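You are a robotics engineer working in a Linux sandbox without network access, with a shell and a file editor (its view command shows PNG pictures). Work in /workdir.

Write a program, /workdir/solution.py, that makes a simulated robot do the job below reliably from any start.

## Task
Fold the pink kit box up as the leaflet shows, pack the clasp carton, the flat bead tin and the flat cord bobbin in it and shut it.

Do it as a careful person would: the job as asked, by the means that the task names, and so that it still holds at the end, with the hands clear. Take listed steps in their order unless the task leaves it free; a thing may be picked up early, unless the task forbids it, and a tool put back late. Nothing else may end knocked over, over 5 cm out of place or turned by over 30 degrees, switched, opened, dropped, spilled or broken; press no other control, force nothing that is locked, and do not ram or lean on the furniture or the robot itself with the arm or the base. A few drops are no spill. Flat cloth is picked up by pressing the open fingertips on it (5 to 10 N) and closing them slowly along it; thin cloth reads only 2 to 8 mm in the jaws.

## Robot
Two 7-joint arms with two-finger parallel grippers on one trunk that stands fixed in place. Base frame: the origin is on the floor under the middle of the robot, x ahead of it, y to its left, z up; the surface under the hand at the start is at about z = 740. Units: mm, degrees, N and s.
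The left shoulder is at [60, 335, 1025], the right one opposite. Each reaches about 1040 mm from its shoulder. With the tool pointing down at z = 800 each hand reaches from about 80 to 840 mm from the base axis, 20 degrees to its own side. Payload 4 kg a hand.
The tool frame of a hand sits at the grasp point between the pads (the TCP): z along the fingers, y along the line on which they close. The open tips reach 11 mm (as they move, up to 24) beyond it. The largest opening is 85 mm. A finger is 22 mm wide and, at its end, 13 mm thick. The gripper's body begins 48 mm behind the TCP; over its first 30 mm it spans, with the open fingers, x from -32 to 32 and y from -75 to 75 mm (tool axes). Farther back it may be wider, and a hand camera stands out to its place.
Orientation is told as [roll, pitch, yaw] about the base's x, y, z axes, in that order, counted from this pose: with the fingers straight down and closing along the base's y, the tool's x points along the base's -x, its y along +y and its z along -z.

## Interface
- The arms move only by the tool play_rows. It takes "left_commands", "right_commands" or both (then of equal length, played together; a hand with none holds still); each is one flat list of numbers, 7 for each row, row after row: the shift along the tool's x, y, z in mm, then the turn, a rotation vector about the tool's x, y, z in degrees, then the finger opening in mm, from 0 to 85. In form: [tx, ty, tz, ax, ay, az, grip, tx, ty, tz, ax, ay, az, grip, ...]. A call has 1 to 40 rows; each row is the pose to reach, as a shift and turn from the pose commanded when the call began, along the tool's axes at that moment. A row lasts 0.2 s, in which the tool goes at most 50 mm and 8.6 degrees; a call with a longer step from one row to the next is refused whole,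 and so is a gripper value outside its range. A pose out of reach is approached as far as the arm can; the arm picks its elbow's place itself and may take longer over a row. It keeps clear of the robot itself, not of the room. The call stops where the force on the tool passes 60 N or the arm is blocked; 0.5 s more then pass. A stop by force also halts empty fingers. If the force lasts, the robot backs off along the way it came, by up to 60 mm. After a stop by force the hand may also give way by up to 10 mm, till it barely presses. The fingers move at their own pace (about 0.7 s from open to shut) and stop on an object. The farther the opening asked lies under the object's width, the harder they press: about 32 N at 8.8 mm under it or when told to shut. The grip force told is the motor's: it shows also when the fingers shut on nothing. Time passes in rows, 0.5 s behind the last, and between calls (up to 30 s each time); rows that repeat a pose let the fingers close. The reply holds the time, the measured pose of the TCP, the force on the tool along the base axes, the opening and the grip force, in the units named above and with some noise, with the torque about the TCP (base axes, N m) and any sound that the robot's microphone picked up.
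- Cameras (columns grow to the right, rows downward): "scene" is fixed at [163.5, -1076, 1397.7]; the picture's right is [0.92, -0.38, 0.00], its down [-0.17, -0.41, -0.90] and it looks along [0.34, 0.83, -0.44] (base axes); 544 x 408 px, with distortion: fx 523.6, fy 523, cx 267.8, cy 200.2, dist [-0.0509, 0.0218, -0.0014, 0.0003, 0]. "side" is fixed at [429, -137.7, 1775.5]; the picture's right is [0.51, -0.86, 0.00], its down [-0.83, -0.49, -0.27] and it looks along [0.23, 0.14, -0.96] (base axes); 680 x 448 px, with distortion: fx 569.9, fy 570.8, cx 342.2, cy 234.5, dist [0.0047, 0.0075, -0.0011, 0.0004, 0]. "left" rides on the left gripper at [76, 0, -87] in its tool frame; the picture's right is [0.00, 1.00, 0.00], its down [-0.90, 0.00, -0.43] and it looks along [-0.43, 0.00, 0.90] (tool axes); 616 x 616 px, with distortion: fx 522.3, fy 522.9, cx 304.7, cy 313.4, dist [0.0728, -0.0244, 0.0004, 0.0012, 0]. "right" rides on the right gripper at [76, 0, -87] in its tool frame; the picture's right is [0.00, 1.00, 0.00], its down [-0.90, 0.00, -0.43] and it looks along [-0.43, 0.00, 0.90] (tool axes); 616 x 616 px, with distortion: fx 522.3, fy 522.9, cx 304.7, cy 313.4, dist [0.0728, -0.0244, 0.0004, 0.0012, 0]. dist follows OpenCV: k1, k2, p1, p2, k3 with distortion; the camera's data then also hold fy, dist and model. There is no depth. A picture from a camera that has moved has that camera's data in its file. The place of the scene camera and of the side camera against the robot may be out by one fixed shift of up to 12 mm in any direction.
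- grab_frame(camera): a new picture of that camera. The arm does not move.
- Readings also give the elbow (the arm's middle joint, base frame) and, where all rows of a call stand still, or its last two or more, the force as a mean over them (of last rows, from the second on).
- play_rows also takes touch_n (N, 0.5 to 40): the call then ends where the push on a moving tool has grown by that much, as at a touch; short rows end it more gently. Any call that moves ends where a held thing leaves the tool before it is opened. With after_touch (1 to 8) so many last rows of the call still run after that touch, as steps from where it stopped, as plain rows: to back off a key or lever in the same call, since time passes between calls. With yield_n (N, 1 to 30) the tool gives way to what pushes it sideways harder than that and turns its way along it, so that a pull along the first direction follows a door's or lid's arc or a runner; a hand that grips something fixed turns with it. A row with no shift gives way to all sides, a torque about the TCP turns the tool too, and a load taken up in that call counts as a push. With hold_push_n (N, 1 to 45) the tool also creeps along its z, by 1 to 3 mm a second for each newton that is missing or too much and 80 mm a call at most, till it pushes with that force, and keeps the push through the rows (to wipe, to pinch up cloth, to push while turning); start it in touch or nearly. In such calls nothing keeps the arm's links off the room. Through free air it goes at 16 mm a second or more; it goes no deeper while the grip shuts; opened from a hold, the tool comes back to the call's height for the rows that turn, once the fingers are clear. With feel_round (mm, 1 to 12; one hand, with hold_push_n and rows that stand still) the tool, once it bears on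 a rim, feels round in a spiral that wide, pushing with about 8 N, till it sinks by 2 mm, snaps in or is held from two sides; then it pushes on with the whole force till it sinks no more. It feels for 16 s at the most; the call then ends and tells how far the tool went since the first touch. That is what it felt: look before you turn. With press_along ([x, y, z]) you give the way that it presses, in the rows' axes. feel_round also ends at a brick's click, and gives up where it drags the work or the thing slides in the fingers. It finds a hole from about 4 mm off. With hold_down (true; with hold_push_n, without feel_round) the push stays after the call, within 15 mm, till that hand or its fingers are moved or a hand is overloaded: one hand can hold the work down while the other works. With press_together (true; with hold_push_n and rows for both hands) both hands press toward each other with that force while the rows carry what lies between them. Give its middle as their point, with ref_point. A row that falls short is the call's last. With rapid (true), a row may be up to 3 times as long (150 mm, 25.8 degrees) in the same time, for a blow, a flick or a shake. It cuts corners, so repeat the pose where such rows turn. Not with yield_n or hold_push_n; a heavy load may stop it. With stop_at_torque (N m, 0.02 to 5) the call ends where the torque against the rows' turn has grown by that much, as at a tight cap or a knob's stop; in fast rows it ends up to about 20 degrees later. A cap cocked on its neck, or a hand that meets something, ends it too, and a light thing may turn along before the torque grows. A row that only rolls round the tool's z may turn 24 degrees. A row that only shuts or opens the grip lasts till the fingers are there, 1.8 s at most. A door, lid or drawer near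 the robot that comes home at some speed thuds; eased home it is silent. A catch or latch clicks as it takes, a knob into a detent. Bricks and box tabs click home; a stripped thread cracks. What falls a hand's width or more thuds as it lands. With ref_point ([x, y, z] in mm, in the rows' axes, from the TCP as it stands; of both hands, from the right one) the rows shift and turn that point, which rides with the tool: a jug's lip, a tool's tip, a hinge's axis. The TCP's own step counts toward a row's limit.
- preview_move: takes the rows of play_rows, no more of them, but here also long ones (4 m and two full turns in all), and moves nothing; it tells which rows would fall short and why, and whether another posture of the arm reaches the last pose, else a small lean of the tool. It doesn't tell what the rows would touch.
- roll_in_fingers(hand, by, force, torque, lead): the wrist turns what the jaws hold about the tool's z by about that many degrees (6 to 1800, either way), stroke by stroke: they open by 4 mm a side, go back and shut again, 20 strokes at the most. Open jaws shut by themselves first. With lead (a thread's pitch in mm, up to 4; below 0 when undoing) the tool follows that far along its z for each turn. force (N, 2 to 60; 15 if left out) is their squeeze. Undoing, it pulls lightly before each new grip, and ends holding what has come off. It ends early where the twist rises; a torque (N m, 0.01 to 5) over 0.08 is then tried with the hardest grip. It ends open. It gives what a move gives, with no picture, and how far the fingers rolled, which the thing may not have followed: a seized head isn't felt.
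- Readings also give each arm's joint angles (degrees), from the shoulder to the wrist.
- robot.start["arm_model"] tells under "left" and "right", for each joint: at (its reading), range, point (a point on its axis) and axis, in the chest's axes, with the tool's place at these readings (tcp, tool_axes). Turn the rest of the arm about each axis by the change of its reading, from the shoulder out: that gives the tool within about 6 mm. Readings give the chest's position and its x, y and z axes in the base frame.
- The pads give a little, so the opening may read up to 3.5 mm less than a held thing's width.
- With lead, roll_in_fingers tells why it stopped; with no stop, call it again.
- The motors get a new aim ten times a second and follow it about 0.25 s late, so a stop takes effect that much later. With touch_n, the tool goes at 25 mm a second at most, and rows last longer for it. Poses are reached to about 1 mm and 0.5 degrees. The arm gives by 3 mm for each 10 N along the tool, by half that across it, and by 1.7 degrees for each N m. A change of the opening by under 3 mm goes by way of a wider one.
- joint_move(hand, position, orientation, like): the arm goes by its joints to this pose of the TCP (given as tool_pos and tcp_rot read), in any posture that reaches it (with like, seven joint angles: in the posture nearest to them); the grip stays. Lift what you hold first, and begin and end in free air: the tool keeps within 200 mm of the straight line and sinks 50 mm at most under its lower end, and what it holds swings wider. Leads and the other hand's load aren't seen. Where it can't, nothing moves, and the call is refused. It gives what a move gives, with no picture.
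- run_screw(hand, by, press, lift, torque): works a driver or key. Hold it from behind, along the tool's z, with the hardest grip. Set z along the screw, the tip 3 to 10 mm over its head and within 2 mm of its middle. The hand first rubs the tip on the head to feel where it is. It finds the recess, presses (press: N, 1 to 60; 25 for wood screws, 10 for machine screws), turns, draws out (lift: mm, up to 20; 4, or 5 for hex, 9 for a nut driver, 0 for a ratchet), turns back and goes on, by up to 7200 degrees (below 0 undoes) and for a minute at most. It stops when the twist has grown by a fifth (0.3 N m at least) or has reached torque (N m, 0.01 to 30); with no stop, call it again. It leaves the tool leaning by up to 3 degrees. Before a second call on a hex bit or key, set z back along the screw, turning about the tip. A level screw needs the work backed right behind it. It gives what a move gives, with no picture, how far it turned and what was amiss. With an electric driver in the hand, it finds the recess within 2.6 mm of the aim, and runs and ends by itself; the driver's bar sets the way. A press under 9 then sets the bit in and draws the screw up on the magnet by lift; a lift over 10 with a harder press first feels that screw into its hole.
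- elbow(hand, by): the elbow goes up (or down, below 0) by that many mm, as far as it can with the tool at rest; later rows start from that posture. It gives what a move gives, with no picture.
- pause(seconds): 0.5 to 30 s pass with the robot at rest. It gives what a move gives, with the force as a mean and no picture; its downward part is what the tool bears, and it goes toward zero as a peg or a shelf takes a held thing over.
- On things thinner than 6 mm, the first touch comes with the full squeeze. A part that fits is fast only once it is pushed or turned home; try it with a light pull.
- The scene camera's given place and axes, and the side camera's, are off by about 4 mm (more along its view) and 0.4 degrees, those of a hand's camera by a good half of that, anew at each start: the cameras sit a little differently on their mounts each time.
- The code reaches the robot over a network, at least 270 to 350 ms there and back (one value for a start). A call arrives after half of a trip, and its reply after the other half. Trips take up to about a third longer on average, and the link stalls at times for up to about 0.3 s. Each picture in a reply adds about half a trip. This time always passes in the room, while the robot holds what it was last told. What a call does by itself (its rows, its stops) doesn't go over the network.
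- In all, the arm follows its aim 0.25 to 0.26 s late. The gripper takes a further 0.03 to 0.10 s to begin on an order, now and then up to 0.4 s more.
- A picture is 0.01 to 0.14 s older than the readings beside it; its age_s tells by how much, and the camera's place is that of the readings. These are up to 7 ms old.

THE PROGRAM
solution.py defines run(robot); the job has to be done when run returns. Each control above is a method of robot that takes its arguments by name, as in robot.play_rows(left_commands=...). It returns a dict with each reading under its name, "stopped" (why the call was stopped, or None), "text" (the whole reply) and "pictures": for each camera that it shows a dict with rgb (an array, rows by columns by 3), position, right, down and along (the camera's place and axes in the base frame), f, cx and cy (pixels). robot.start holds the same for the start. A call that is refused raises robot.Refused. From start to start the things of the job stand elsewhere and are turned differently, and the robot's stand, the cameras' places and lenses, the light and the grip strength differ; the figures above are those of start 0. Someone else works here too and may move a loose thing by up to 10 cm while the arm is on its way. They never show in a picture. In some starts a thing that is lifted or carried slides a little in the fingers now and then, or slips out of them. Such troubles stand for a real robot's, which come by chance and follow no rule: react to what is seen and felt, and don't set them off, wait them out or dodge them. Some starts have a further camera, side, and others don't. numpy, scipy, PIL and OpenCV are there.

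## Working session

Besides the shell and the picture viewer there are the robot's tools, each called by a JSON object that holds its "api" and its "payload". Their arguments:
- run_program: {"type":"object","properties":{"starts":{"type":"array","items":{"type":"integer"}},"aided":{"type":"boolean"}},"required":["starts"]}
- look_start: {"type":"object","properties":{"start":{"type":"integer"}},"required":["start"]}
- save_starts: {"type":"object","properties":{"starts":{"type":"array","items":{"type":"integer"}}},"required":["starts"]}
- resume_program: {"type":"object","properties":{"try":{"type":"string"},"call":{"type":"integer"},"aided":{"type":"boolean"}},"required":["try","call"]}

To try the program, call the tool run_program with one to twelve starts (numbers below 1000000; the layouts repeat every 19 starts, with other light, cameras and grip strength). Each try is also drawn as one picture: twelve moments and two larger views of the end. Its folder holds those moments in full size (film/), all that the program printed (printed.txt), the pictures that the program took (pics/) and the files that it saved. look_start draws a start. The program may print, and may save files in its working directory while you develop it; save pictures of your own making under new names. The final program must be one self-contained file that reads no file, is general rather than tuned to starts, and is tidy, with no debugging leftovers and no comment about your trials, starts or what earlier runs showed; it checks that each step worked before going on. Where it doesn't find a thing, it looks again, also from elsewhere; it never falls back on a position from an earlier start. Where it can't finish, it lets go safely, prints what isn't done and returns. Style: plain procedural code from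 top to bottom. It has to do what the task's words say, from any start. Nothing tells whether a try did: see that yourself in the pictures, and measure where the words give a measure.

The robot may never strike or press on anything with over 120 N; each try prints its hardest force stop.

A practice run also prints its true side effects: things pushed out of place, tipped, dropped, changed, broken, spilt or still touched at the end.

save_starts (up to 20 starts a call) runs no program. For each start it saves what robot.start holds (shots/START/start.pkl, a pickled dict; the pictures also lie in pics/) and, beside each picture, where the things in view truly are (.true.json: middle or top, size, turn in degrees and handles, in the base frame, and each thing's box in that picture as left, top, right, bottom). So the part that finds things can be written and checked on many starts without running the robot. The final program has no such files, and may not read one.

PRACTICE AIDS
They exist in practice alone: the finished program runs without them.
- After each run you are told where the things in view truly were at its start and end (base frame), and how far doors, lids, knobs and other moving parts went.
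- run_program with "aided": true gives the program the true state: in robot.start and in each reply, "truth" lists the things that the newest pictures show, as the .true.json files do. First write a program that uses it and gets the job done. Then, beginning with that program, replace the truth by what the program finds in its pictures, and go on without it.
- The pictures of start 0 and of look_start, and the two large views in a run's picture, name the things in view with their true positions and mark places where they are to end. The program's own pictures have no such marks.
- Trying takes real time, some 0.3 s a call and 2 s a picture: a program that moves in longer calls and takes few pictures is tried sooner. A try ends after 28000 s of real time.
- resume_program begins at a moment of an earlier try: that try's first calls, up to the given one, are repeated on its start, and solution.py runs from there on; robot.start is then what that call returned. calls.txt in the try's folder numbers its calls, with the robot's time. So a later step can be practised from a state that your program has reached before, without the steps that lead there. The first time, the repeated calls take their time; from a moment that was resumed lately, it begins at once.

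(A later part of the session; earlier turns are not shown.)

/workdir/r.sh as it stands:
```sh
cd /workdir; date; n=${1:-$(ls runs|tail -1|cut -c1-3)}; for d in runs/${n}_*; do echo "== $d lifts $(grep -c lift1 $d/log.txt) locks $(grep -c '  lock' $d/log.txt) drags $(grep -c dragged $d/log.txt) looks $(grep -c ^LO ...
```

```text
truly, parts that move: pink kit box right front ear turns from 90 (shut) to 0 (open) degrees: -0 at the start, -29.2 to 160.9 on the way, 89.5 at the end; pink kit box left back ear turns from 90 (shut) to 0 (open) degrees: 0 at the start, -26.5 to 160.2 on the way, 89.5 at the end; pink kit box left wall top turns from 90 (shut) to 0 (open) degrees: 0 at the start, -1 to 95 on the way, 89.8 at the end; pink kit box left inner wall turns from 90 (shut) to 0 (open) degrees: 0 at the start, -0.3 to 109.4 on the way, 89.6 at the end; pink kit box right wall top turns from 90 (shut) to 0 (open) degrees: 0 at the start, -1.1 to 94.8 on the way, 89.1 at the end; pink kit box left outer wall turns from 90 (shut) to 0 (open) degrees: -0 at the start, -1 to 90.5 on the way, 89.6 at the end; pink kit box right inner wall turns from 90 (shut) to 0 (open) degrees: 0 at the start, 0 to 109.1 on the way, 90.3 at the end; pink kit box right outer wall turns from 90 (shut) to 0 (open) degrees: -0 at the start, -1 to 90.6 on the way, 89.6 at the end
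Done: the box is folded, packed and shut.

start 77: the program ran to its end; ended at 1365 s after 492 calls; force stops 0; side effects: none; picture: runs/051_start77/film.png
truly, at the start (base frame, mm): pink kit box middle [501.0, -43.0, 741.0], turned -77.0 degrees; clasp carton middle [748.0, -319.0, 748.0], turned -55.0 degrees; pink kit box inside top [505.0, -42.0, 743.0], turned -77.0 degrees; flat bead tin middle [666.0, -213.0, 748.0], turned -24.0 degrees; flat cord bobbin middle [580.0, 248.0, 748.0], turned -78.0 degrees; pink kit box left inner wall middle [456.0, 156.0, 741.0], turned to 0.0 degrees (shut 90.0, open 0.0); pink kit box left wall top middle [464.0, 119.0, 741.0], turned to 0.0 degrees (shut 90.0, open 0.0); pink kit box left back ear middle [561.0, 88.0, 741.0], turned to 0.0 degrees (shut 90.0, open 0.0); pink kit box left outer wall middle [473.0, 82.0, 741.0], turned to -0.0 degrees (shut 90.0, open 0.0); pink kit box left lid wing middle [648.0, 101.0, 741.0], turned to 0.0 degrees (shut 90.0, open 0.0); pink kit box left front ear middle [391.0, 49.0, 741.0], turned to -0.0 degrees (shut 90.0, open 0.0); pink kit box back wall middle [587.0, -23.0, 741.0], turned to -0.0 degrees (shut 90.0, open 0.0); pink kit box right wall top middle [538.0, -204.0, 741.0], turned to 0.0 degrees (shut 90.0, open 0.0); pink kit box right inner wall middle [546.0, -241.0, 741.0], turned to 0.0 degrees (shut 90.0, open 0.0); pink kit box right outer wall middle [529.0, -167.0, 741.0], turned to -0.0 degrees (shut 90.0, open 0.0); pink kit box right front ear middle [441.0, -173.0, 741.0], turned to -0.0 degrees (shut 90.0, open 0.0)
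truly, at the end (base frame, mm): pink kit box middle [469.0, 16.0, 741.0], turned -90.0 degrees; clasp carton middle [444.0, 16.0, 751.0], turned 91.0 degrees; pink kit box inside top [473.0, 16.0, 743.0], turned -90.0 degrees; flat bead tin middle [489.0, -40.0, 751.0], turned -23.0 degrees; flat cord bobbin middle [490.0, 33.0, 751.0], turned -79.0 degrees; pink kit box right wall top middle [469.0, -74.0, 811.0], turned to 86.8 degrees (shut 90.0, open 0.0); pink kit box left wall top middle [469.0, 106.0, 811.0], turned to 86.1 degrees (shut 90.0, open 0.0); pink kit box right outer wall middle [469.0, -77.0, 776.0], turned to 89.6 degrees (shut 90.0, open 0.0); pink kit box left outer wall middle [469.0, 110.0, 776.0], turned to 89.6 degrees (shut 90.0, open 0.0); pink kit box right lid wing middle [473.0, -66.0, 783.0], turned to 89.3 degrees (shut 90.0, open 0.0); pink kit box left lid wing middle [473.0, 98.0, 783.0], turned to 90.4 degrees (shut 90.0, open 0.0); pink kit box right inner wall middle [469.0, -70.0, 777.0], turned to 92.6 degrees (shut 90.0, open 0.0); pink kit box right front ear middle [439.0, -74.0, 774.0], turned to 89.5 degrees (shut 90.0, open 0.0); pink kit box left front ear middle [439.0, 106.0, 774.0], turned to 89.5 degrees (shut 90.0, open 0.0); pink kit box left inner wall middle [469.0, 102.0, 777.0], turned to 93.3 degrees (shut 90.0, open 0.0); pink kit box right back ear middle [499.0, -74.0, 775.0], turned to 89.5 degrees (shut 90.0, open 0.0)
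truly, parts that move: pink kit box left inner wall turns from 90 (shut) to 0 (open) degrees: 0 at the start, -0.2 to 109.5 on the way, 93.3 at the end; pink kit box left wall top turns from 90 (shut) to 0 (open) degrees: 0 at the start, -1 to 95.4 on the way, 86.1 at the end; pink kit box left back ear turns from 90 (shut) to 0 (open) degrees: 0 at the start, -27.6 to 160.5 on the way, 89.5 at the end; pink kit box left outer wall turns from 90 (shut) to 0 (open) degrees: -0 at the start, -1 to 90.5 on the way, 89.6 at the end; pink kit box left lid wing turns from 90 (shut) to 0 (open) degrees: 0 at the start, 0 to 163.2 on the way, 90.4 at the end; pink kit box left front ear turns from 90 (shut) to 0 (open) degrees: -0 at the start, -36 to 160.5 on the way, 89.5 at the end; pink kit box back wall turns from 90 (shut) to 0 (open) degrees: -0 at the start, -0 to 148 on the way, 89.4 at the end; pink kit box right wall top turns from 90 (shut) to 0 (open) degrees: 0 at the start, -1.1 to 95.4 on the way, 86.8 at the end
Backing out: injected fault
Done: the box is folded, packed and shut.

start 78: the program ran to its end; ended at 1263 s after 466 calls; force stops 0; side effects: none; picture: runs/051_start78/film.png
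truly, at the start (base frame, mm): pink kit box middle [406.0, 30.0, 741.0], turned -127.0 degrees; clasp carton middle [641.0, -303.0, 748.0], turned -119.0 degrees; pink kit box inside top [409.0, 28.0, 743.0], turned -127.0 degrees; flat bead tin middle [475.0, -295.0, 748.0], turned 73.0 degrees; flat cord bobbin middle [518.0, 296.0, 748.0], turned -6.0 degrees; pink kit box left wall top middle [507.0, 162.0, 741.0], turned to 0.0 degrees (shut 90.0, open 0.0); pink kit box left inner wall middle [530.0, 191.0, 741.0], turned to 0.0 degrees (shut 90.0, open 0.0); pink kit box left outer wall middle [484.0, 132.0, 741.0], turned to -0.0 degrees (shut 90.0, open 0.0); pink kit box left front ear middle [406.0, 173.0, 741.0], turned to -0.0 degrees (shut 90.0, open 0.0); pink kit box left back ear middle [545.0, 68.0, 741.0], turned to 0.0 degrees (shut 90.0, open 0.0); pink kit box left lid wing middle [611.0, 9.0, 741.0], turned to 0.0 degrees (shut 90.0, open 0.0); pink kit box front wall middle [336.0, 84.0, 741.0], turned to 0.0 degrees (shut 90.0, open 0.0); pink kit box back wall middle [477.0, -24.0, 741.0], turned to -0.0 degrees (shut 90.0, open 0.0); pink kit box right lid wing middle [480.0, -162.0, 741.0], turned to 0.0 degrees (shut 90.0, open 0.0); pink kit box right back ear middle [406.0, -113.0, 741.0], turned to 0.0 degrees (shut 90.0, open 0.0); pink kit box right wall top middle [306.0, -102.0, 741.0], turned to 0.0 degrees (shut 90.0, open 0.0)
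truly, at the end (base frame, mm): pink kit box middle [429.0, 12.0, 741.0], turned -87.0 degrees; clasp carton middle [402.0, 11.0, 751.0], turned -87.0 degrees; pink kit box inside top [433.0, 13.0, 743.0], turned -87.0 degrees; flat bead tin middle [458.0, -41.0, 751.0], turned 70.0 degrees; flat cord bobbin middle [452.0, 31.0, 751.0], turned -8.0 degrees; pink kit box left wall top middle [425.0, 103.0, 811.0], turned to 89.6 degrees (shut 90.0, open 0.0); pink kit box right wall top middle [433.0, -78.0, 811.0], turned to 90.3 degrees (shut 90.0, open 0.0); pink kit box left outer wall middle [425.0, 106.0, 776.0], turned to 89.6 degrees (shut 90.0, open 0.0); pink kit box right outer wall middle [433.0, -81.0, 776.0], turned to 89.6 degrees (shut 90.0, open 0.0); pink kit box right lid wing middle [435.0, -69.0, 783.0], turned to 91.5 degrees (shut 90.0, open 0.0); pink kit box left lid wing middle [427.0, 93.0, 783.0], turned to 92.6 degrees (shut 90.0, open 0.0); pink kit box left front ear middle [395.0, 101.0, 775.0], turned to 89.5 degrees (shut 90.0, open 0.0); pink kit box right front ear middle [403.0, -79.0, 775.0], turned to 89.6 degrees (shut 90.0, open 0.0); pink kit box left inner wall middle [425.0, 99.0, 777.0], turned to 89.8 degrees (shut 90.0, open 0.0); pink kit box right inner wall middle [433.0, -74.0, 777.0], turned to 89.1 degrees (shut 90.0, open 0.0); pink kit box right back ear middle [463.0, -76.0, 774.0], turned to 89.5 degrees (shut 90.0, open 0.0)
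truly, parts that move: pink kit box left wall top turns from 90 (shut) to 0 (open) degrees: 0 at the start, -1.1 to 92.5 on the way, 89.6 at the end; pink kit box left inner wall turns from 90 (shut) to 0 (open) degrees: 0 at the start, -0.3 to 109.7 on the way, 89.8 at the end; pink kit box left outer wall turns from 90 (shut) to 0 (open) degrees: -0 at the start, -1 to 90.9 on the way, 89.6 at the end; pink kit box left front ear turns from 90 (shut) to 0 (open) degrees: -0 at the start, -30.5 to 160.8 on the way, 89.5 at the end; pink kit box left back ear turns from 90 (shut) to 0 (open) degrees: 0 at the start, -26 to 162 on the way, 89.5 at the end; pink kit box left lid wing turns from 90 (shut) to 0 (open) degrees: 0 at the start, 0 to 167.6 on the way, 92.6 at the end; pink kit box front wall turns from 90 (shut) to 0 (open) degrees: 0 at the start, 0 to 147.9 on the way, 89.3 at the end; pink kit box back wall turns from 90 (shut) to 0 (open) degrees: -0 at the start, -0 to 147.5 on the way, 91 at the end
Done: the box is folded, packed and shut.

start 79: the program ran to its end; ended at 1266 s after 453 calls; force stops 0; side effects: none; picture: runs/051_start79/film.png
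truly, at the start (base frame, mm): pink kit box middle [418.0, -125.0, 741.0], turned -80.0 degrees; clasp carton middle [596.0, -345.0, 748.0], turned 156.0 degrees; pink kit box inside top [422.0, -125.0, 743.0], turned -80.0 degrees; flat bead tin middle [709.0, -220.0, 748.0], turned -113.0 degrees; flat cord bobbin middle [576.0, 147.0, 748.0], turned 82.0 degrees; pink kit box right inner wall middle [454.0, -325.0, 741.0], turned to 0.0 degrees (shut 90.0, open 0.0); pink kit box right wall top middle [448.0, -289.0, 741.0], turned to 0.0 degrees (shut 90.0, open 0.0); pink kit box right back ear middle [524.0, -222.0, 741.0], turned to 0.0 degrees (shut 90.0, open 0.0); pink kit box left inner wall middle [383.0, 74.0, 741.0], turned to 0.0 degrees (shut 90.0, open 0.0); pink kit box left wall top middle [389.0, 38.0, 741.0], turned to 0.0 degrees (shut 90.0, open 0.0); pink kit box left back ear middle [484.0, 2.0, 741.0], turned to 0.0 degrees (shut 90.0, open 0.0); pink kit box right outer wall middle [441.0, -251.0, 741.0], turned to -0.0 degrees (shut 90.0, open 0.0); pink kit box left outer wall middle [396.0, 1.0, 741.0], turned to -0.0 degrees (shut 90.0, open 0.0); pink kit box right lid wing middle [610.0, -200.0, 741.0], turned to 0.0 degrees (shut 90.0, open 0.0); pink kit box left lid wing middle [572.0, 11.0, 741.0], turned to 0.0 degrees (shut 90.0, open 0.0); pink kit box left front ear middle [313.0, -29.0, 741.0], turned to -0.0 degrees (shut 90.0, open 0.0)
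truly, at the end (base frame, mm): pink kit box middle [468.0, 16.0, 741.0], turned -88.0 degrees; clasp carton middle [440.0, 15.0, 751.0], turned -87.0 degrees; pink kit box inside top [472.0, 17.0, 743.0], turned -88.0 degrees; flat bead tin middle [497.0, -37.0, 751.0], turned -110.0 degrees; pink kit box left wall top middle [465.0, 107.0, 811.0], turned to 88.9 degrees (shut 90.0, open 0.0); pink kit box right wall top middle [472.0, -74.0, 811.0], turned to 85.9 degrees (shut 90.0, open 0.0); pink kit box left outer wall middle [465.0, 110.0, 776.0], turned to 89.6 degrees (shut 90.0, open 0.0); pink kit box right outer wall middle [472.0, -77.0, 776.0], turned to 89.6 degrees (shut 90.0, open 0.0); pink kit box right lid wing middle [473.0, -64.0, 783.0], turned to 92.3 degrees (shut 90.0, open 0.0); pink kit box left lid wing middle [468.0, 97.0, 783.0], turned to 94.0 degrees (shut 90.0, open 0.0); pink kit box left front ear middle [435.0, 105.0, 775.0], turned to 89.5 degrees (shut 90.0, open 0.0); pink kit box right front ear middle [441.0, -75.0, 775.0], turned to 89.7 degrees (shut 90.0, open 0.0); pink kit box right inner wall middle [472.0, -70.0, 777.0], turned to 93.5 degrees (shut 90.0, open 0.0); pink kit box left inner wall middle [465.0, 103.0, 777.0], turned to 90.5 degrees (shut 90.0, open 0.0); pink kit box right back ear middle [501.0, -73.0, 774.0], turned to 89.5 degrees (shut 90.0, open 0.0); pink kit box left back ear middle [495.0, 108.0, 774.0], turned to 89.5 degrees (shut 90.0, open 0.0)
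truly, parts that move: pink kit box right inner wall turns from 90 (shut) to 0 (open) degrees: 0 at the start, 0 to 109.1 on the way, 93.5 at the end; pink kit box right wall top turns from 90 (shut) to 0 (open) degrees: 0 at the start, -1.1 to 94.6 on the way, 85.9 at the end; pink kit box right back ear turns from 90 (shut) to 0 (open) degrees: 0 at the start, -27 to 159.8 on the way, 89.5 at the end; pink kit box left inner wall turns from 90 (shut) to 0 (open) degrees: 0 at the start, 0 to 109.9 on the way, 90.5 at the end; pink kit box left wall top turns from 90 (shut) to 0 (open) degrees: 0 at the start, -1 to 94.4 on the way, 88.9 at the end; pink kit box left back ear turns from 90 (shut) to 0 (open) degrees: 0 at the start, -27 to 161.2 on the way, 89.5 at the end; pink kit box right outer wall turns from 90 (shut) to 0 (open) degrees: -0 at the start, -1 to 90.7 on the way, 89.6 at the end; pink kit box left outer wall turns from 90 (shut) to 0 (open) degrees: -0 at the start, -0.9 to 90.7 on the way, 89.6 at the end
Done: the box is folded, packed and shut.

start 80: the program ran to its end; ended at 1254 s after 464 calls; force stops 0; side effects: none; picture: runs/051_start80/film.png
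truly, at the start (base frame, mm): pink kit box middle [451.0, 53.0, 741.0], turned -82.0 degrees; clasp carton middle [778.0, -283.0, 748.0], turned 3.0 degrees; pink kit box inside top [455.0, 54.0, 743.0], turned -82.0 degrees; flat bead tin middle [603.0, -130.0, 748.0], turned 0.0 degrees; flat cord bobbin middle [659.0, 294.0, 748.0], turned 162.0 degrees; pink kit box right inner wall middle [480.0, -148.0, 741.0], turned to 0.0 degrees (shut 90.0, open 0.0); pink kit box right wall top middle [475.0, -111.0, 741.0], turned to 0.0 degrees (shut 90.0, open 0.0); pink kit box right outer wall middle [469.0, -73.0, 741.0], turned to -0.0 degrees (shut 90.0, open 0.0); pink kit box right back ear middle [554.0, -47.0, 741.0], turned to 0.0 degrees (shut 90.0, open 0.0); pink kit box right front ear middle [381.0, -72.0, 741.0], turned to -0.0 degrees (shut 90.0, open 0.0); pink kit box left inner wall middle [423.0, 255.0, 741.0], turned to 0.0 degrees (shut 90.0, open 0.0); pink kit box left wall top middle [428.0, 218.0, 741.0], turned to 0.0 degrees (shut 90.0, open 0.0); pink kit box left back ear middle [522.0, 178.0, 741.0], turned to 0.0 degrees (shut 90.0, open 0.0); pink kit box left outer wall middle [434.0, 180.0, 741.0], turned to -0.0 degrees (shut 90.0, open 0.0); pink kit box right lid wing middle [640.0, -28.0, 741.0], turned to 0.0 degrees (shut 90.0, open 0.0); pink kit box left lid wing middle [610.0, 184.0, 741.0], turned to 0.0 degrees (shut 90.0, open 0.0)
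truly, at the end (base frame, mm): pink kit box middle [468.0, 21.0, 741.0], turned -87.0 degrees; clasp carton middle [441.0, 19.0, 751.0], turned 94.0 degrees; pink kit box inside top [472.0, 21.0, 743.0], turned -87.0 degrees; flat bead tin middle [497.0, -32.0, 751.0], turned -4.0 degrees; flat cord bobbin middle [491.0, 41.0, 751.0], turned 164.0 degrees; pink kit box left wall top middle [463.0, 111.0, 811.0], turned to 82.6 degrees (shut 90.0, open 0.0); pink kit box right wall top middle [473.0, -69.0, 811.0], turned to 83.3 degrees (shut 90.0, open 0.0); pink kit box left outer wall middle [463.0, 115.0, 776.0], turned to 89.6 degrees (shut 90.0, open 0.0); pink kit box right outer wall middle [474.0, -72.0, 776.0], turned to 89.6 degrees (shut 90.0, open 0.0); pink kit box left lid wing middle [465.0, 103.0, 783.0], turned to 90.6 degrees (shut 90.0, open 0.0); pink kit box right lid wing middle [475.0, -60.0, 783.0], turned to 90.6 degrees (shut 90.0, open 0.0); pink kit box left front ear middle [433.0, 109.0, 775.0], turned to 89.5 degrees (shut 90.0, open 0.0); pink kit box left inner wall middle [463.0, 107.0, 777.0], turned to 96.7 degrees (shut 90.0, open 0.0); pink kit box right front ear middle [443.0, -71.0, 775.0], turned to 89.5 degrees (shut 90.0, open 0.0); pink kit box right inner wall middle [473.0, -65.0, 777.0], turned to 96.0 degrees (shut 90.0, open 0.0); pink kit box left back ear middle [493.0, 113.0, 774.0], turned to 89.5 degrees (shut 90.0, open 0.0)
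truly, parts that move: pink kit box right inner wall turns from 90 (shut) to 0 (open) degrees: 0 at the start, 0 to 109.4 on the way, 96 at the end; pink kit box right wall top turns from 90 (shut) to 0 (open) degrees: 0 at the start, -1.2 to 89.4 on the way, 83.3 at the end; pink kit box right outer wall turns from 90 (shut) to 0 (open) degrees: -0 at the start, -1.1 to 90.7 on the way, 89.6 at the end; pink kit box right back ear turns from 90 (shut) to 0 (open) degrees: 0 at the start, -27.8 to 159.7 on the way, 89.5 at the end; pink kit box right front ear turns from 90 (shut) to 0 (open) degrees: -0 at the start, -27.9 to 162.2 on the way, 89.5 at the end; pink kit box left inner wall turns from 90 (shut) to 0 (open) degrees: 0 at the start, -0.4 to 109.8 on the way, 96.7 at the end; pink kit box left wall top turns from 90 (shut) to 0 (open) degrees: 0 at the start, -1.1 to 89.4 on the way, 82.6 at the end; pink kit box left back ear turns from 90 (shut) to 0 (open) degrees: 0 at the start, -27.8 to 161 on the way, 89.5 at the end
Done: the box is folded, packed and shut.

start 81: the program ran to its end; ended at 1268 s after 471 calls; force stops 0; side effects: none; picture: runs/051_start81/film.png
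truly, at the start (base frame, mm): pink kit box middle [481.0, 94.0, 741.0], turned -92.0 degrees; clasp carton middle [715.0, -235.0, 748.0], turned 102.0 degrees; pink kit box inside top [485.0, 93.0, 743.0], turned -92.0 degrees; flat bead tin middle [611.0, -175.0, 748.0], turned 90.0 degrees; flat cord bobbin middle [755.0, 236.0, 748.0], turned -169.0 degrees; pink kit box left outer wall middle [485.0, 222.0, 741.0], turned to -0.0 degrees (shut 90.0, open 0.0); pink kit box left wall top middle [486.0, 259.0, 741.0], turned to 0.0 degrees (shut 90.0, open 0.0); pink kit box left inner wall middle [487.0, 297.0, 741.0], turned to 0.0 degrees (shut 90.0, open 0.0); pink kit box left back ear middle [571.0, 205.0, 741.0], turned to 0.0 degrees (shut 90.0, open 0.0); pink kit box left front ear middle [397.0, 210.0, 741.0], turned to -0.0 degrees (shut 90.0, open 0.0); pink kit box right inner wall middle [475.0, -109.0, 741.0], turned to 0.0 degrees (shut 90.0, open 0.0); pink kit box back wall middle [570.0, 91.0, 741.0], turned to -0.0 degrees (shut 90.0, open 0.0); pink kit box front wall middle [393.0, 96.0, 741.0], turned to 0.0 degrees (shut 90.0, open 0.0); pink kit box left lid wing middle [659.0, 196.0, 741.0], turned to 0.0 degrees (shut 90.0, open 0.0); pink kit box right wall top middle [476.0, -72.0, 741.0], turned to 0.0 degrees (shut 90.0, open 0.0); pink kit box right outer wall middle [478.0, -34.0, 741.0], turned to -0.0 degrees (shut 90.0, open 0.0)
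truly, at the end (base frame, mm): pink kit box middle [465.0, 25.0, 741.0], turned -90.0 degrees; clasp carton middle [442.0, 24.0, 751.0], turned -90.0 degrees; pink kit box inside top [469.0, 25.0, 743.0], turned -90.0 degrees; flat bead tin middle [490.0, -30.0, 751.0], turned 83.0 degrees; flat cord bobbin middle [490.0, 43.0, 751.0], turned -167.0 degrees; pink kit box right wall top middle [465.0, -66.0, 811.0], turned to 88.9 degrees (shut 90.0, open 0.0); pink kit box left wall top middle [466.0, 115.0, 811.0], turned to 90.3 degrees (shut 90.0, open 0.0); pink kit box right outer wall middle [465.0, -69.0, 776.0], turned to 89.6 degrees (shut 90.0, open 0.0); pink kit box right lid wing middle [467.0, -57.0, 783.0], turned to 91.0 degrees (shut 90.0, open 0.0); pink kit box left outer wall middle [466.0, 118.0, 776.0], turned to 89.6 degrees (shut 90.0, open 0.0); pink kit box right front ear middle [435.0, -65.0, 775.0], turned to 89.5 degrees (shut 90.0, open 0.0); pink kit box right inner wall middle [465.0, -62.0, 777.0], turned to 90.5 degrees (shut 90.0, open 0.0); pink kit box left lid wing middle [468.0, 106.0, 783.0], turned to 90.8 degrees (shut 90.0, open 0.0); pink kit box left front ear middle [435.0, 115.0, 775.0], turned to 89.5 degrees (shut 90.0, open 0.0); pink kit box left inner wall middle [466.0, 111.0, 777.0], turned to 89.1 degrees (shut 90.0, open 0.0); pink kit box right back ear middle [494.0, -66.0, 774.0], turned to 89.5 degrees (shut 90.0, open 0.0)
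truly, parts that move: pink kit box left outer wall turns from 90 (shut) to 0 (open) degrees: -0 at the start, -1 to 90.8 on the way, 89.6 at the end; pink kit box left wall top turns from 90 (shut) to 0 (open) degrees: 0 at the start, -1.1 to 93.8 on the way, 90.3 at the end; pink kit box left inner wall turns from 90 (shut) to 0 (open) degrees: 0 at the start, -0.3 to 109.7 on the way, 89.1 at the end; pink kit box left back ear turns from 90 (shut) to 0 (open) degrees: 0 at the start, -23.4 to 161.1 on the way, 89.5 at the end; pink kit box left front ear turns from 90 (shut) to 0 (open) degrees: -0 at the start, -28.3 to 161.7 on the way, 89.5 at the end; pink kit box right inner wall turns from 90 (shut) to 0 (open) degrees: 0 at the start, 0 to 110.6 on the way, 90.5 at the end; pink kit box back wall turns from 90 (shut) to 0 (open) degrees: -0 at the start, -0 to 146.5 on the way, 91 at the end; pink kit box front wall turns from 90 (shut) to 0 (open) degrees: 0 at the start, -0.1 to 147.4 on the way, 89.4 at the end
Done: the box is folded, packed and shut.

start 83: the program ran to its end; ended at 1322 s after 485 calls; force stops 0; side effects: none; picture: runs/051_start83/film.png
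truly, at the start (base frame, mm): pink kit box middle [588.0, 13.0, 741.0], turned -121.0 degrees; clasp carton middle [737.0, -338.0, 748.0], turned 85.0 degrees; pink kit box inside top [592.0, 11.0, 743.0], turned -121.0 degrees; flat bead tin middle [610.0, -256.0, 748.0], turned -35.0 degrees; flat cord bobbin middle [802.0, 137.0, 748.0], turned -24.0 degrees; pink kit box front wall middle [513.0, 58.0, 741.0], turned to 0.0 degrees (shut 90.0, open 0.0); pink kit box right inner wall middle [484.0, -161.0, 741.0], turned to 0.0 degrees (shut 90.0, open 0.0); pink kit box right front ear middle [455.0, -40.0, 741.0], turned to -0.0 degrees (shut 90.0, open 0.0); pink kit box right wall top middle [503.0, -129.0, 741.0], turned to 0.0 degrees (shut 90.0, open 0.0); pink kit box left front ear middle [572.0, 155.0, 741.0], turned to -0.0 degrees (shut 90.0, open 0.0); pink kit box right outer wall middle [522.0, -97.0, 741.0], turned to -0.0 degrees (shut 90.0, open 0.0); pink kit box right back ear middle [604.0, -130.0, 741.0], turned to 0.0 degrees (shut 90.0, open 0.0); pink kit box left outer wall middle [654.0, 122.0, 741.0], turned to -0.0 degrees (shut 90.0, open 0.0); pink kit box right lid wing middle [683.0, -170.0, 741.0], turned to 0.0 degrees (shut 90.0, open 0.0); pink kit box left wall top middle [674.0, 155.0, 741.0], turned to 0.0 degrees (shut 90.0, open 0.0); pink kit box back wall middle [664.0, -33.0, 741.0], turned to -0.0 degrees (shut 90.0, open 0.0)
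truly, at the end (base frame, mm): pink kit box middle [531.0, 18.0, 741.0], turned -93.0 degrees; clasp carton middle [504.0, 19.0, 751.0], turned 86.0 degrees; pink kit box inside top [535.0, 18.0, 743.0], turned -93.0 degrees; flat bead tin middle [551.0, -39.0, 751.0], turned -40.0 degrees; flat cord bobbin middle [557.0, 33.0, 751.0], turned -24.0 degrees; pink kit box left wall top middle [536.0, 108.0, 811.0], turned to 87.4 degrees (shut 90.0, open 0.0); pink kit box right wall top middle [525.0, -72.0, 811.0], turned to 87.5 degrees (shut 90.0, open 0.0); pink kit box left outer wall middle [536.0, 111.0, 776.0], turned to 89.6 degrees (shut 90.0, open 0.0); pink kit box left lid wing middle [537.0, 99.0, 783.0], turned to 90.9 degrees (shut 90.0, open 0.0); pink kit box right outer wall middle [525.0, -75.0, 776.0], turned to 89.6 degrees (shut 90.0, open 0.0); pink kit box left front ear middle [506.0, 110.0, 775.0], turned to 89.5 degrees (shut 90.0, open 0.0); pink kit box right lid wing middle [528.0, -64.0, 783.0], turned to 89.8 degrees (shut 90.0, open 0.0); pink kit box left inner wall middle [536.0, 104.0, 777.0], turned to 92.0 degrees (shut 90.0, open 0.0); pink kit box right front ear middle [495.0, -70.0, 775.0], turned to 89.6 degrees (shut 90.0, open 0.0); pink kit box right inner wall middle [526.0, -68.0, 777.0], turned to 91.9 degrees (shut 90.0, open 0.0); pink kit box left back ear middle [565.0, 106.0, 774.0], turned to 89.5 degrees (shut 90.0, open 0.0)
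truly, parts that move: pink kit box front wall turns from 90 (shut) to 0 (open) degrees: 0 at the start, -2.5 to 149.1 on the way, 89.4 at the end; pink kit box right inner wall turns from 90 (shut) to 0 (open) degrees: 0 at the start, 0 to 108.6 on the way, 91.9 at the end; pink kit box right front ear turns from 90 (shut) to 0 (open) degrees: -0 at the start, -35.5 to 161.9 on the way, 89.6 at the end; pink kit box right wall top turns from 90 (shut) to 0 (open) degrees: 0 at the start, -1 to 95.4 on the way, 87.5 at the end; pink kit box left front ear turns from 90 (shut) to 0 (open) degrees: -0 at the start, -35.5 to 160.9 on the way, 89.5 at the end; pink kit box right outer wall turns from 90 (shut) to 0 (open) degrees: -0 at the start, -0.9 to 90.5 on the way, 89.6 at the end; pink kit box right back ear turns from 90 (shut) to 0 (open) degrees: 0 at the start, -36.5 to 160.2 on the way, 89.5 at the end; pink kit box left outer wall turns from 90 (shut) to 0 (open) degrees: -0 at the start, -0.8 to 90.5 on the way, 89.6 at the end
Done: the box is folded, packed and shut.

start 84: the program ran to its end; ended at 1368 s after 518 calls; force stops 0; side effects: none; picture: runs/051_start84/film.png
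truly, at the start (base frame, mm): pink kit box middle [535.0, -21.0, 741.0], turned -72.0 degrees; clasp carton middle [824.0, -261.0, 748.0], turned -53.0 degrees; pink kit box inside top [539.0, -20.0, 743.0], turned -72.0 degrees; flat bead tin middle [572.0, -312.0, 748.0], turned 43.0 degrees; flat cord bobbin middle [659.0, 308.0, 748.0], turned -132.0 degrees; pink kit box left wall top middle [484.0, 137.0, 741.0], turned to 0.0 degrees (shut 90.0, open 0.0); pink kit box left outer wall middle [496.0, 101.0, 741.0], turned to -0.0 degrees (shut 90.0, open 0.0); pink kit box left inner wall middle [473.0, 172.0, 741.0], turned to 0.0 degrees (shut 90.0, open 0.0); pink kit box left back ear middle [583.0, 114.0, 741.0], turned to 0.0 degrees (shut 90.0, open 0.0); pink kit box left front ear middle [417.0, 61.0, 741.0], turned to -0.0 degrees (shut 90.0, open 0.0); pink kit box left lid wing middle [669.0, 135.0, 741.0], turned to 0.0 degrees (shut 90.0, open 0.0); pink kit box right front ear middle [487.0, -156.0, 741.0], turned to -0.0 degrees (shut 90.0, open 0.0); pink kit box back wall middle [620.0, 6.0, 741.0], turned to -0.0 degrees (shut 90.0, open 0.0); pink kit box right inner wall middle [598.0, -214.0, 741.0], turned to 0.0 degrees (shut 90.0, open 0.0); pink kit box right wall top middle [586.0, -179.0, 741.0], turned to 0.0 degrees (shut 90.0, open 0.0); pink kit box right outer wall middle [574.0, -143.0, 741.0], turned to -0.0 degrees (shut 90.0, open 0.0)
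truly, at the end (base frame, mm): pink kit box middle [463.0, 16.0, 741.0], turned -87.0 degrees; clasp carton middle [437.0, 13.0, 751.0], turned 93.0 degrees; pink kit box inside top [467.0, 16.0, 743.0], turned -87.0 degrees; flat bead tin middle [492.0, -37.0, 751.0], turned 39.0 degrees; flat cord bobbin middle [486.0, 31.0, 751.0], turned -133.0 degrees; pink kit box left wall top middle [458.0, 106.0, 811.0], turned to 84.9 degrees (shut 90.0, open 0.0); pink kit box right wall top middle [467.0, -74.0, 810.0], turned to 91.2 degrees (shut 90.0, open 0.0); pink kit box left outer wall middle [458.0, 109.0, 776.0], turned to 89.6 degrees (shut 90.0, open 0.0); pink kit box left lid wing middle [461.0, 96.0, 783.0], turned to 92.9 degrees (shut 90.0, open 0.0); pink kit box right outer wall middle [467.0, -78.0, 776.0], turned to 89.6 degrees (shut 90.0, open 0.0); pink kit box left front ear middle [428.0, 104.0, 775.0], turned to 89.5 degrees (shut 90.0, open 0.0); pink kit box left inner wall middle [459.0, 102.0, 777.0], turned to 94.5 degrees (shut 90.0, open 0.0); pink kit box right lid wing middle [469.0, -66.0, 783.0], turned to 90.8 degrees (shut 90.0, open 0.0); pink kit box right front ear middle [437.0, -76.0, 775.0], turned to 89.5 degrees (shut 90.0, open 0.0); pink kit box right inner wall middle [467.0, -71.0, 776.0], turned to 88.2 degrees (shut 90.0, open 0.0); pink kit box left back ear middle [488.0, 107.0, 774.0], turned to 89.5 degrees (shut 90.0, open 0.0)
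truly, parts that move: pink kit box left wall top turns from 90 (shut) to 0 (open) degrees: 0 at the start, -1 to 93.9 on the way, 84.9 at the end; pink kit box left outer wall turns from 90 (shut) to 0 (open) degrees: -0 at the start, -0.9 to 90.7 on the way, 89.6 at the end; pink kit box left inner wall turns from 90 (shut) to 0 (open) degrees: 0 at the start, -0.2 to 109.4 on the way, 94.5 at the end; pink kit box left back ear turns from 90 (shut) to 0 (open) degrees: 0 at the start, -27.8 to 160.9 on the way, 89.5 at the end; pink kit box left front ear turns from 90 (shut) to 0 (open) degrees: -0 at the start, -27.9 to 160.9 on the way, 89.5 at the end; pink kit box left lid wing turns from 90 (shut) to 0 (open) degrees: 0 at the start, 0 to 168.1 on the way, 92.9 at the end; pink kit box right front ear turns from 90 (shut) to 0 (open) degrees: -0 at the start, -27.9 to 161 on the way, 89.5 at the end; pink kit box back wall turns from 90 (shut) to 0 (open) degrees: -0 at the start, -0 to 148.4 on the way, 90.3 at the end
Backing out: the flat cord bobbin is no longer where it was
Backing out: the thing slipped out of the fingers
Done: the box is folded, packed and shut.
```

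```bash
cd /workdir && cp solution.py dev/sol_051.py; sh r.sh 051 8; for s in 74 76; do echo "--- $s"; grep -A14 "^ITEM tin" runs/051_start$s/log.txt | grep -E "ITEM (tin|bobbin)|grip|carried|in box|  set|shoved|PRINT" | cut -c1-130 | tail -16; done
```

```text
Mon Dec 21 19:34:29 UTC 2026
== runs/051_start63 lifts 4 locks 2 drags 2 looks 22 unw 0
PRINT inject key 0
PRINT Backing out: injected fault
LOOK back #126 t317 n703 s0.86 [455.  17. -88.] err [-4.8 -0.  -0.3] b=23/24 MISMATCH
END #469 t1258 x=452 y=18 y=-85 b=0 f=91 b=89 lid=94 t=86 lfe=90 lbe=90 low=90 lwt=86 liw=93 lw=91 rfe=90 rbe=90 row=90 rwt=82 riw=97 rw=91
== runs/051_start74 lifts 5 locks 2 drags 3 looks 24 unw 0
PRINT inject key 2
PRINT inject key 2
LOOK back #198 t513 n741 s0.91 [458.  15. -89.] err [-5.6  1.4  0.1] b=27/28 MISMATCH
LOOK lwt/rwt #341 t940 n346 s0.84 [458.  19. -86.] err [ 1.   0.6 -0.1] lwt=58/87 rfe=96/89 rwt=59/88 MISMATCH
PRINT Backing out: the thing slipped out of the fingers
END #526 t1432 x=462 y=22 y=-87 b=0 f=89 b=91 lid=92 t=88 lfe=90 lbe=90 low=90 lwt=87 liw=93 lw=92 rfe=90 rbe=90 row=90 rwt=88 riw=91 rw=93
== runs/051_start76 lifts 4 locks 4 drags 3 looks 22 unw 0
PRINT inject key 3
LOOK back #124 t311 n676 s0.89 [464.  22. -90.] err [-4.  -0.  -0.1] b=23/24 MISMATCH
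END #469 t1274 x=465 y=22 y=-89 b=0 f=89 b=91 lid=92 t=88 lfe=90 lbe=90 low=90 lwt=90 liw=90 lw=95 rfe=90 rbe=90 row=90 rwt=89 riw=90 rw=91
== runs/051_start77 lifts 5 locks 5 drags 2 looks 22 unw 0
PRINT inject key 0
PRINT Backing out: injected fault
LOOK lid #465 t1282 n809 s0.70 [466.  15. -89.] err [0.6 1.1 0.2] b=89/90 lid=87/93 MISMATCH
END #492 t1365 x=469 y=16 y=-90 b=0 f=91 b=89 lid=93 t=86 lfe=90 lbe=90 low=90 lwt=86 liw=93 lw=90 rfe=90 rbe=90 row=90 rwt=87 riw=93 rw=89
== runs/051_start78 lifts 4 locks 2 drags 2 looks 21 unw 1
PRINT inject key 2
LOOK back #123 t306 n652 s0.86 [430.  14. -88.] err [-3.1 -0.3  0.1] b=22/23 MISMATCH
END #466 t1262 x=429 y=12 y=-87 b=0 f=89 b=91 lid=92 t=88 lfe=90 lbe=90 low=90 lwt=90 liw=90 lw=93 rfe=90 rbe=90 row=90 rwt=90 riw=89 rw=92
== runs/051_start79 lifts 4 locks 3 drags 1 looks 20 unw 0
PRINT inject key 1
LOOK back #111 t290 n670 s0.85 [472.  20. -90.] err [-4.  -1.  -0.3] b=23/23 MISMATCH
END #453 t1266 x=468 y=16 y=-88 b=0 f=90 b=91 lid=92 t=88 lfe=90 lbe=90 low=90 lwt=89 liw=90 lw=94 rfe=90 rbe=90 row=90 rwt=86 riw=94 rw=92
== runs/051_start80 lifts 4 locks 2 drags 1 looks 20 unw 0
PRINT inject key 1
LOOK back #124 t305 n643 s0.86 [473.  19. -87.] err [-4.3 -0.1 -0.2] b=19/20 MISMATCH
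END #464 t1254 x=468 y=21 y=-87 b=0 f=89 b=91 lid=92 t=88 lfe=90 lbe=90 low=90 lwt=83 liw=97 lw=91 rfe=90 rbe=90 row=90 rwt=83 riw=96 rw=91
== runs/051_start81 lifts 5 locks 3 drags 2 looks 21 unw 0
PRINT inject key 1
LOOK lid #443 t1184 n747 s0.74 [462.  23. -89.] err [0.9 0.6 0.3] b=91/91 lid=85/91 MISMATCH
END #471 t1268 x=465 y=25 y=-90 b=0 f=89 b=91 lid=92 t=88 lfe=90 lbe=90 low=90 lwt=90 liw=89 lw=91 rfe=90 rbe=90 row=90 rwt=89 riw=90 rw=91
== runs/051_start83 lifts 4 locks 4 drags 3 looks 22 unw 0
PRINT inject key 3
LOOK back #139 t342 n657 s0.88 [520.  22. -90.] err [-3.8  0.1  0.6] b=19/20 MISMATCH
END #485 t1322 x=531 y=18 y=-93 b=0 f=89 b=91 lid=92 t=88 lfe=90 lbe=90 low=90 lwt=87 liw=92 lw=91 rfe=90 rbe=90 row=90 rwt=88 riw=92 rw=90
== runs/051_start84 lifts 4 locks 4 drags 2 looks 22 unw 0
PRINT Backing out: the flat cord bobbin is no longer where it was
PRINT inject key 2
LOOK back #149 t349 n740 s0.89 [464.  18. -89.] err [-4.9 -0.   0. ] b=26/27 MISMATCH
PRINT Backing out: the thing slipped out of the fingers
END #518 t1368 x=463 y=16 y=-87 b=0 f=90 b=90 lid=92 t=87 lfe=90 lbe=90 low=90 lwt=85 liw=94 lw=93 rfe=90 rbe=90 row=90 rwt=91 riw=88 rw=91
--- 74
  grip 32 #38 t84 | l [306.2 111.9   3.8] F[-1  1 -1] g49.4 |  box [-18 -25   1] 37 t0
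  carried #39 t86 | l [330.2 130.7  12.2] F[ 0  0 -1] g49.4 |  box [-18 -25   1] 37 t0
  set #40 t88 | l [330.  131.4   3.6] F[-1  0  0] g49.4 |  box [-18 -25   1] 37 t0
ITEM bobbin #43 s0.62 [-330.  132.   90.] true [-330.  133.  -83.] z 8 tilt 0
ITEM tin #365 s0.74 [359.  12.  86.] true [360.  11. -62.] z 8 tilt 0
  grip 32 #368 t1004 | r [360.2  12.4   5.7] F[ 0 -1  0] g49.7 |  box [ 1 -1  1] 0 t0
  carried #369 t1008 | r [19.4 11.3 97.1] F[0 0 0] g49.7 |  box [ 1 -1  1] 0 t0
  in box #370 t1012 | r [16.8 22.9 24.5] F[0 0 1] g49.7 |  box [ 1 -1  1] 0 t0
  set #371 t1014 | r [17.6 23.5 23.9] F[0 0 0] g49.7 |  box [ 1 -1  1] 0 t0
ITEM tin #375 s0.61 [16. 25. 86.] true [ 17.  24. -62.] z 19 tilt 20
ITEM bobbin #386 s0.61 [-322.  148.   86.] true [-321.  148.  -87.] z 8 tilt 0
  grip 33 #389 t1052 | l [320.5 148.8   5.3] F[0 1 0] g50.1 |  box [ 1 -1  1] 0 t0
  carried #390 t1057 | l [17.9 10.6 97.4] F[0 0 0] g49.3 |  box [ 1 -1  1] 0 t0
  in box #391 t1061 | l [14.5 24.  24. ] F[-1  1  1] g49.3 |  box [ 1 -1  1] 0 t0
  set #392 t1062 | l [15.4 24.7 23.8] F[0 1 0] g49.3 |  box [ 1 -1  1] 0 t0
ITEM bobbin #396 s0.57 [-26.  28.  86.] true [-22.  22. -81.] z 21 tilt 25
--- 76
  set #18 t48 | r [330.  130.3   5.4] F[ 0 -1  1] g50.1 |  box [-10  98   1] 36 t0
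ITEM tin #21 s0.72 [329. 132.  90.] true [330. 132. 117.] z 8 tilt 0
ITEM tin #296 s0.73 [336. 106.  87.] true [337. 106. 114.] z 8 tilt 0
  grip 31 #299 t822 | r [336.1 105.9   4.8] F[0 0 1] g49.6 |  box [0 0 1] -1 t0
  carried #300 t826 | r [16.1  9.1 96.4] F[ 0 -1  0] g49.6 |  box [0 0 1] -1 t0
  in box #301 t831 | r [17.7 22.9 13.9] F[0 1 0] g49.6 |  box [0 0 1] -1 t0
  set #302 t832 | r [17.8 23.8 13.4] F[0 0 0] g49.6 |  box [0 0 1] -1 t0
ITEM tin #306 s0.74 [17. 24. 87.] true [ 18.  24. 112.] z 11 tilt 0
ITEM bobbin #317 s0.62 [-283.  263.   88.] true [-283.  263. -159.] z 8 tilt 0
ITEM bobbin #322 s0.63 [-233.  246.   88.] true [-233.  245. -147.] z 8 tilt 0
ITEM bobbin #324 s0.65 [-233.  246.   88.] true [-233.  245. -147.] z 8 tilt 0
  grip 32 #327 t882 | l [233.  245.8   3.5] F[-1  0  0] g50.0 |  box [0 0 1] -0 t0
  carried #328 t888 | l [17.2 10.  94.3] F[0 1 0] g50.0 |  box [0 0 1] -0 t0
  in box #329 t892 | l [17.1 23.3 22.4] F[ 1 -1  0] g50.0 |  box [0 0 1] -0 t0
  set #330 t893 | l [17.2 23.6 22.4] F[0 0 1] g50.0 |  box [0 0 1] -0 t0
ITEM bobbin #334 s0.62 [-26.  27.  88.] true [ -23.   23. -144.] z 21 tilt 26
```

```bash
cd /workdir && for s in 76 79 80 81 83 84; do echo "--- $s"; sed -n '/^  held/,/^LOOK back/p' runs/051_start$s/log.txt | grep -E "lift1|under|propped|flap|130|pressed|LOOK" | cut -c1-175 | head -7; done
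```

```text
--- 76
  lift1 #103 t243 | l [108.1 175.3 111.2] F[2 6 4] | bw=32 lid=19 llw=10 box [-1 -2  1] 0 t0
  under #105 t250 | l [ 66.6 246.5  21. ] F[0 0 0] | bw=13 lid=5 llw=1 box [-1 -1  1] 0 t0
  propped #107 t261 | l [ 66.4 246.3  20. ] F[ 1  0 -1] | bw=11 box [ 1 -4  2] 1 t1
  flap #111 t268 | l [ 66.5 245.9  20.3] F[ 0 -1  0] | r [172.6  -0.2   4.6] F[ 0 -2 29] g84.2 |  box [ 1 -4  2] 1 t0
  130 #112 t273 | l [ 66.5 -64.8 155.3] F[0 0 0] | bw=22 box [ 1 -4  2] 1 t0
  pressed #113 t282 | l [ 0.5  8.9 27.3] F[0 0 0] | r [172.6  -0.2   4.5] F[ 1 -1 28] g84.2 |  box [ 1 -4  2] 1 t0
LOOK back #124 t311 n676 s0.89 [464.  22. -90.] err [-4.  -0.  -0.1] b=23/24 MISMATCH
--- 79
  lift1 #89 t221 | l [107.5 175.1 113.2] F[2 6 3] | bw=35 lid=16 llw=8 box [-2 -1  1] 1 t0
  under #91 t228 | l [ 66.6 246.4  22. ] F[2 2 0] | bw=14 lid=2 llw=1 box [-2 -1  1] -0 t0
  propped #93 t238 | l [ 65.4 246.2  21.5] F[0 0 0] | bw=12 box [ 1 -5  2] 1 t1
  flap #98 t247 | l [ 65.5 245.8  21.8] F[0 1 0] | r [171.8  -1.4   4.6] F[ 0 -1 28] g83.3 |  box [ 1 -6  2] 1 t0
  130 #99 t253 | l [ 66.4 -65.2 156.9] F[-1  0  0] | bw=21 box [ 1 -6  2] 1 t0
  pressed #100 t262 | l [ 0.4  9.6 28.3] F[ 0  0 -1] | r [171.7  -1.7   4.3] F[ 0 -2 30] g83.2 |  box [ 1 -6  2] 1 t0
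LOOK back #111 t290 n670 s0.85 [472.  20. -90.] err [-4.  -1.  -0.3] b=23/23 MISMATCH
--- 80
  lift1 #104 t238 | l [107.6 175.7 113.4] F[1 6 4] | bw=34 lid=17 llw=8 box [0 1 1] 1 t0
  under #106 t246 | l [ 66.3 247.3  22.3] F[3 2 0] | bw=14 lid=4 llw=1 box [0 1 1] 1 t0
  propped #108 t256 | l [ 64.9 246.6  21.2] F[0 1 0] | bw=12 box [ 2 -4  2] 1 t1
  flap #112 t263 | l [ 65.  246.2  21.5] F[ 0  0 -1] | r [173.8  -1.    4.6] F[-1 -2 29] g84.5 |  box [ 3 -4  2] 1 t0
  130 #113 t269 | l [ 68.2 -65.2 155.2] F[1 1 1] | bw=16 box [ 3 -4  2] 1 t0
  pressed #114 t278 | l [ 0.2  8.7 27.6] F[0 0 0] | r [173.8  -1.1   4.5] F[-1 -2 29] g84.5 | lid=2 box [ 3 -4  2] 1 t0
LOOK back #124 t305 n643 s0.86 [473.  19. -87.] err [-4.3 -0.1 -0.2] b=19/20 MISMATCH
--- 81
  lift1 #102 t230 | l [105.4 171.6 109.4] F[ 1  0 -1] | bw=3 lid=5 box [ 0 -2  1] 0 t0
  lift1 #108 t244 | l [107.1 170.1 106.2] F[ 2  2 -1] | bw=35 lid=17 llw=20 tf=-6 box [ 0 -2  1] 0 t0
  under #110 t252 | l [ 66.3 246.4  20.6] F[1 0 0] | bw=11 lid=7 llw=6 tf=-2 box [ 0 -2  1] 0 t0
  propped #112 t262 | l [ 65.7 246.5  20. ] F[1 0 0] |  box [ 1 -2  3] 1 t2
  flap #116 t269 | l [ 65.7 246.2  20.3] F[0 1 1] | r [173.4  -1.2   4.5] F[ 0 -2 29] g84.3 |  box [ 2 -3  2] 1 t0
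  130 #117 t275 | l [ 64.9 -63.8 154.6] F[0 0 0] | bw=21 box [ 2 -3  2] 1 t0
  pressed #118 t284 | l [-0.7  9.8 27. ] F[0 0 0] | r [173.4  -1.3   4.4] F[ 1 -2 28] g84.3 |  box [ 2 -3  2] 1 t0
--- 83
  lift1 #118 t273 | l [106.7 176.6 112.9] F[2 6 4] | bw=35 lid=15 llw=8 box [-1 -1  1] 0 t0
  under #120 t281 | l [ 66.6 247.4  23.5] F[1 2 1] | bw=14 lid=2 llw=1 box [-1 -1  1] 0 t0
  propped #122 t291 | l [ 65.7 246.2  22.3] F[0 0 0] | bw=12 box [ 2 -5  2] 1 t1
  flap #126 t298 | l [ 65.8 245.8  22.6] F[-1  0  0] | r [172.5  -0.8   3.7] F[ 2 -2 28] g86.8 |  box [ 2 -5  2] 1 t0
  130 #127 t304 | l [ 66.2 -64.  155.9] F[0 0 0] | bw=18 box [ 2 -5  2] 1 t0
  pressed #128 t313 | l [-1.   9.4 27.7] F[ 0  0 -1] | r [172.4  -0.8   3.6] F[ 0 -2 27] g86.8 | lid=0 box [ 2 -5  2] 1 t0
LOOK back #139 t342 n657 s0.88 [520.  22. -90.] err [-3.8  0.1  0.6] b=19/20 MISMATCH
--- 84
  lift1 #128 t280 | l [106.9 175.3 113.8] F[1 5 4] | bw=36 lid=15 llw=8 box [-1 -1  1] 0 t0
  under #130 t287 | l [ 66.7 247.5  21.4] F[1 3 0] | bw=15 lid=0 llw=1 box [-1 -1  1] 0 t0
  propped #132 t298 | l [ 66.3 246.1  20.6] F[ 1  0 -1] | bw=12 box [ 2 -5  2] 0 t0
  flap #136 t305 | l [ 66.3 245.8  20.9] F[-1  1  0] | r [171.4  -0.1   4.7] F[-1 -1 28] g84.0 |  box [ 2 -6  2] 0 t0
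  130 #137 t312 | l [ 66.4 -63.6 155.7] F[0 0 1] | bw=26 box [ 2 -6  2] 0 t0
  pressed #138 t320 | l [-0.7  9.3 26.3] F[-1  0  0] | r [171.4  -0.2   4.6] F[-1 -1 28] g84.0 |  box [ 2 -6  2] 0 t0
LOOK back #149 t349 n740 s0.89 [464.  18. -89.] err [-4.9 -0.   0. ] b=26/27 MISMATCH
```

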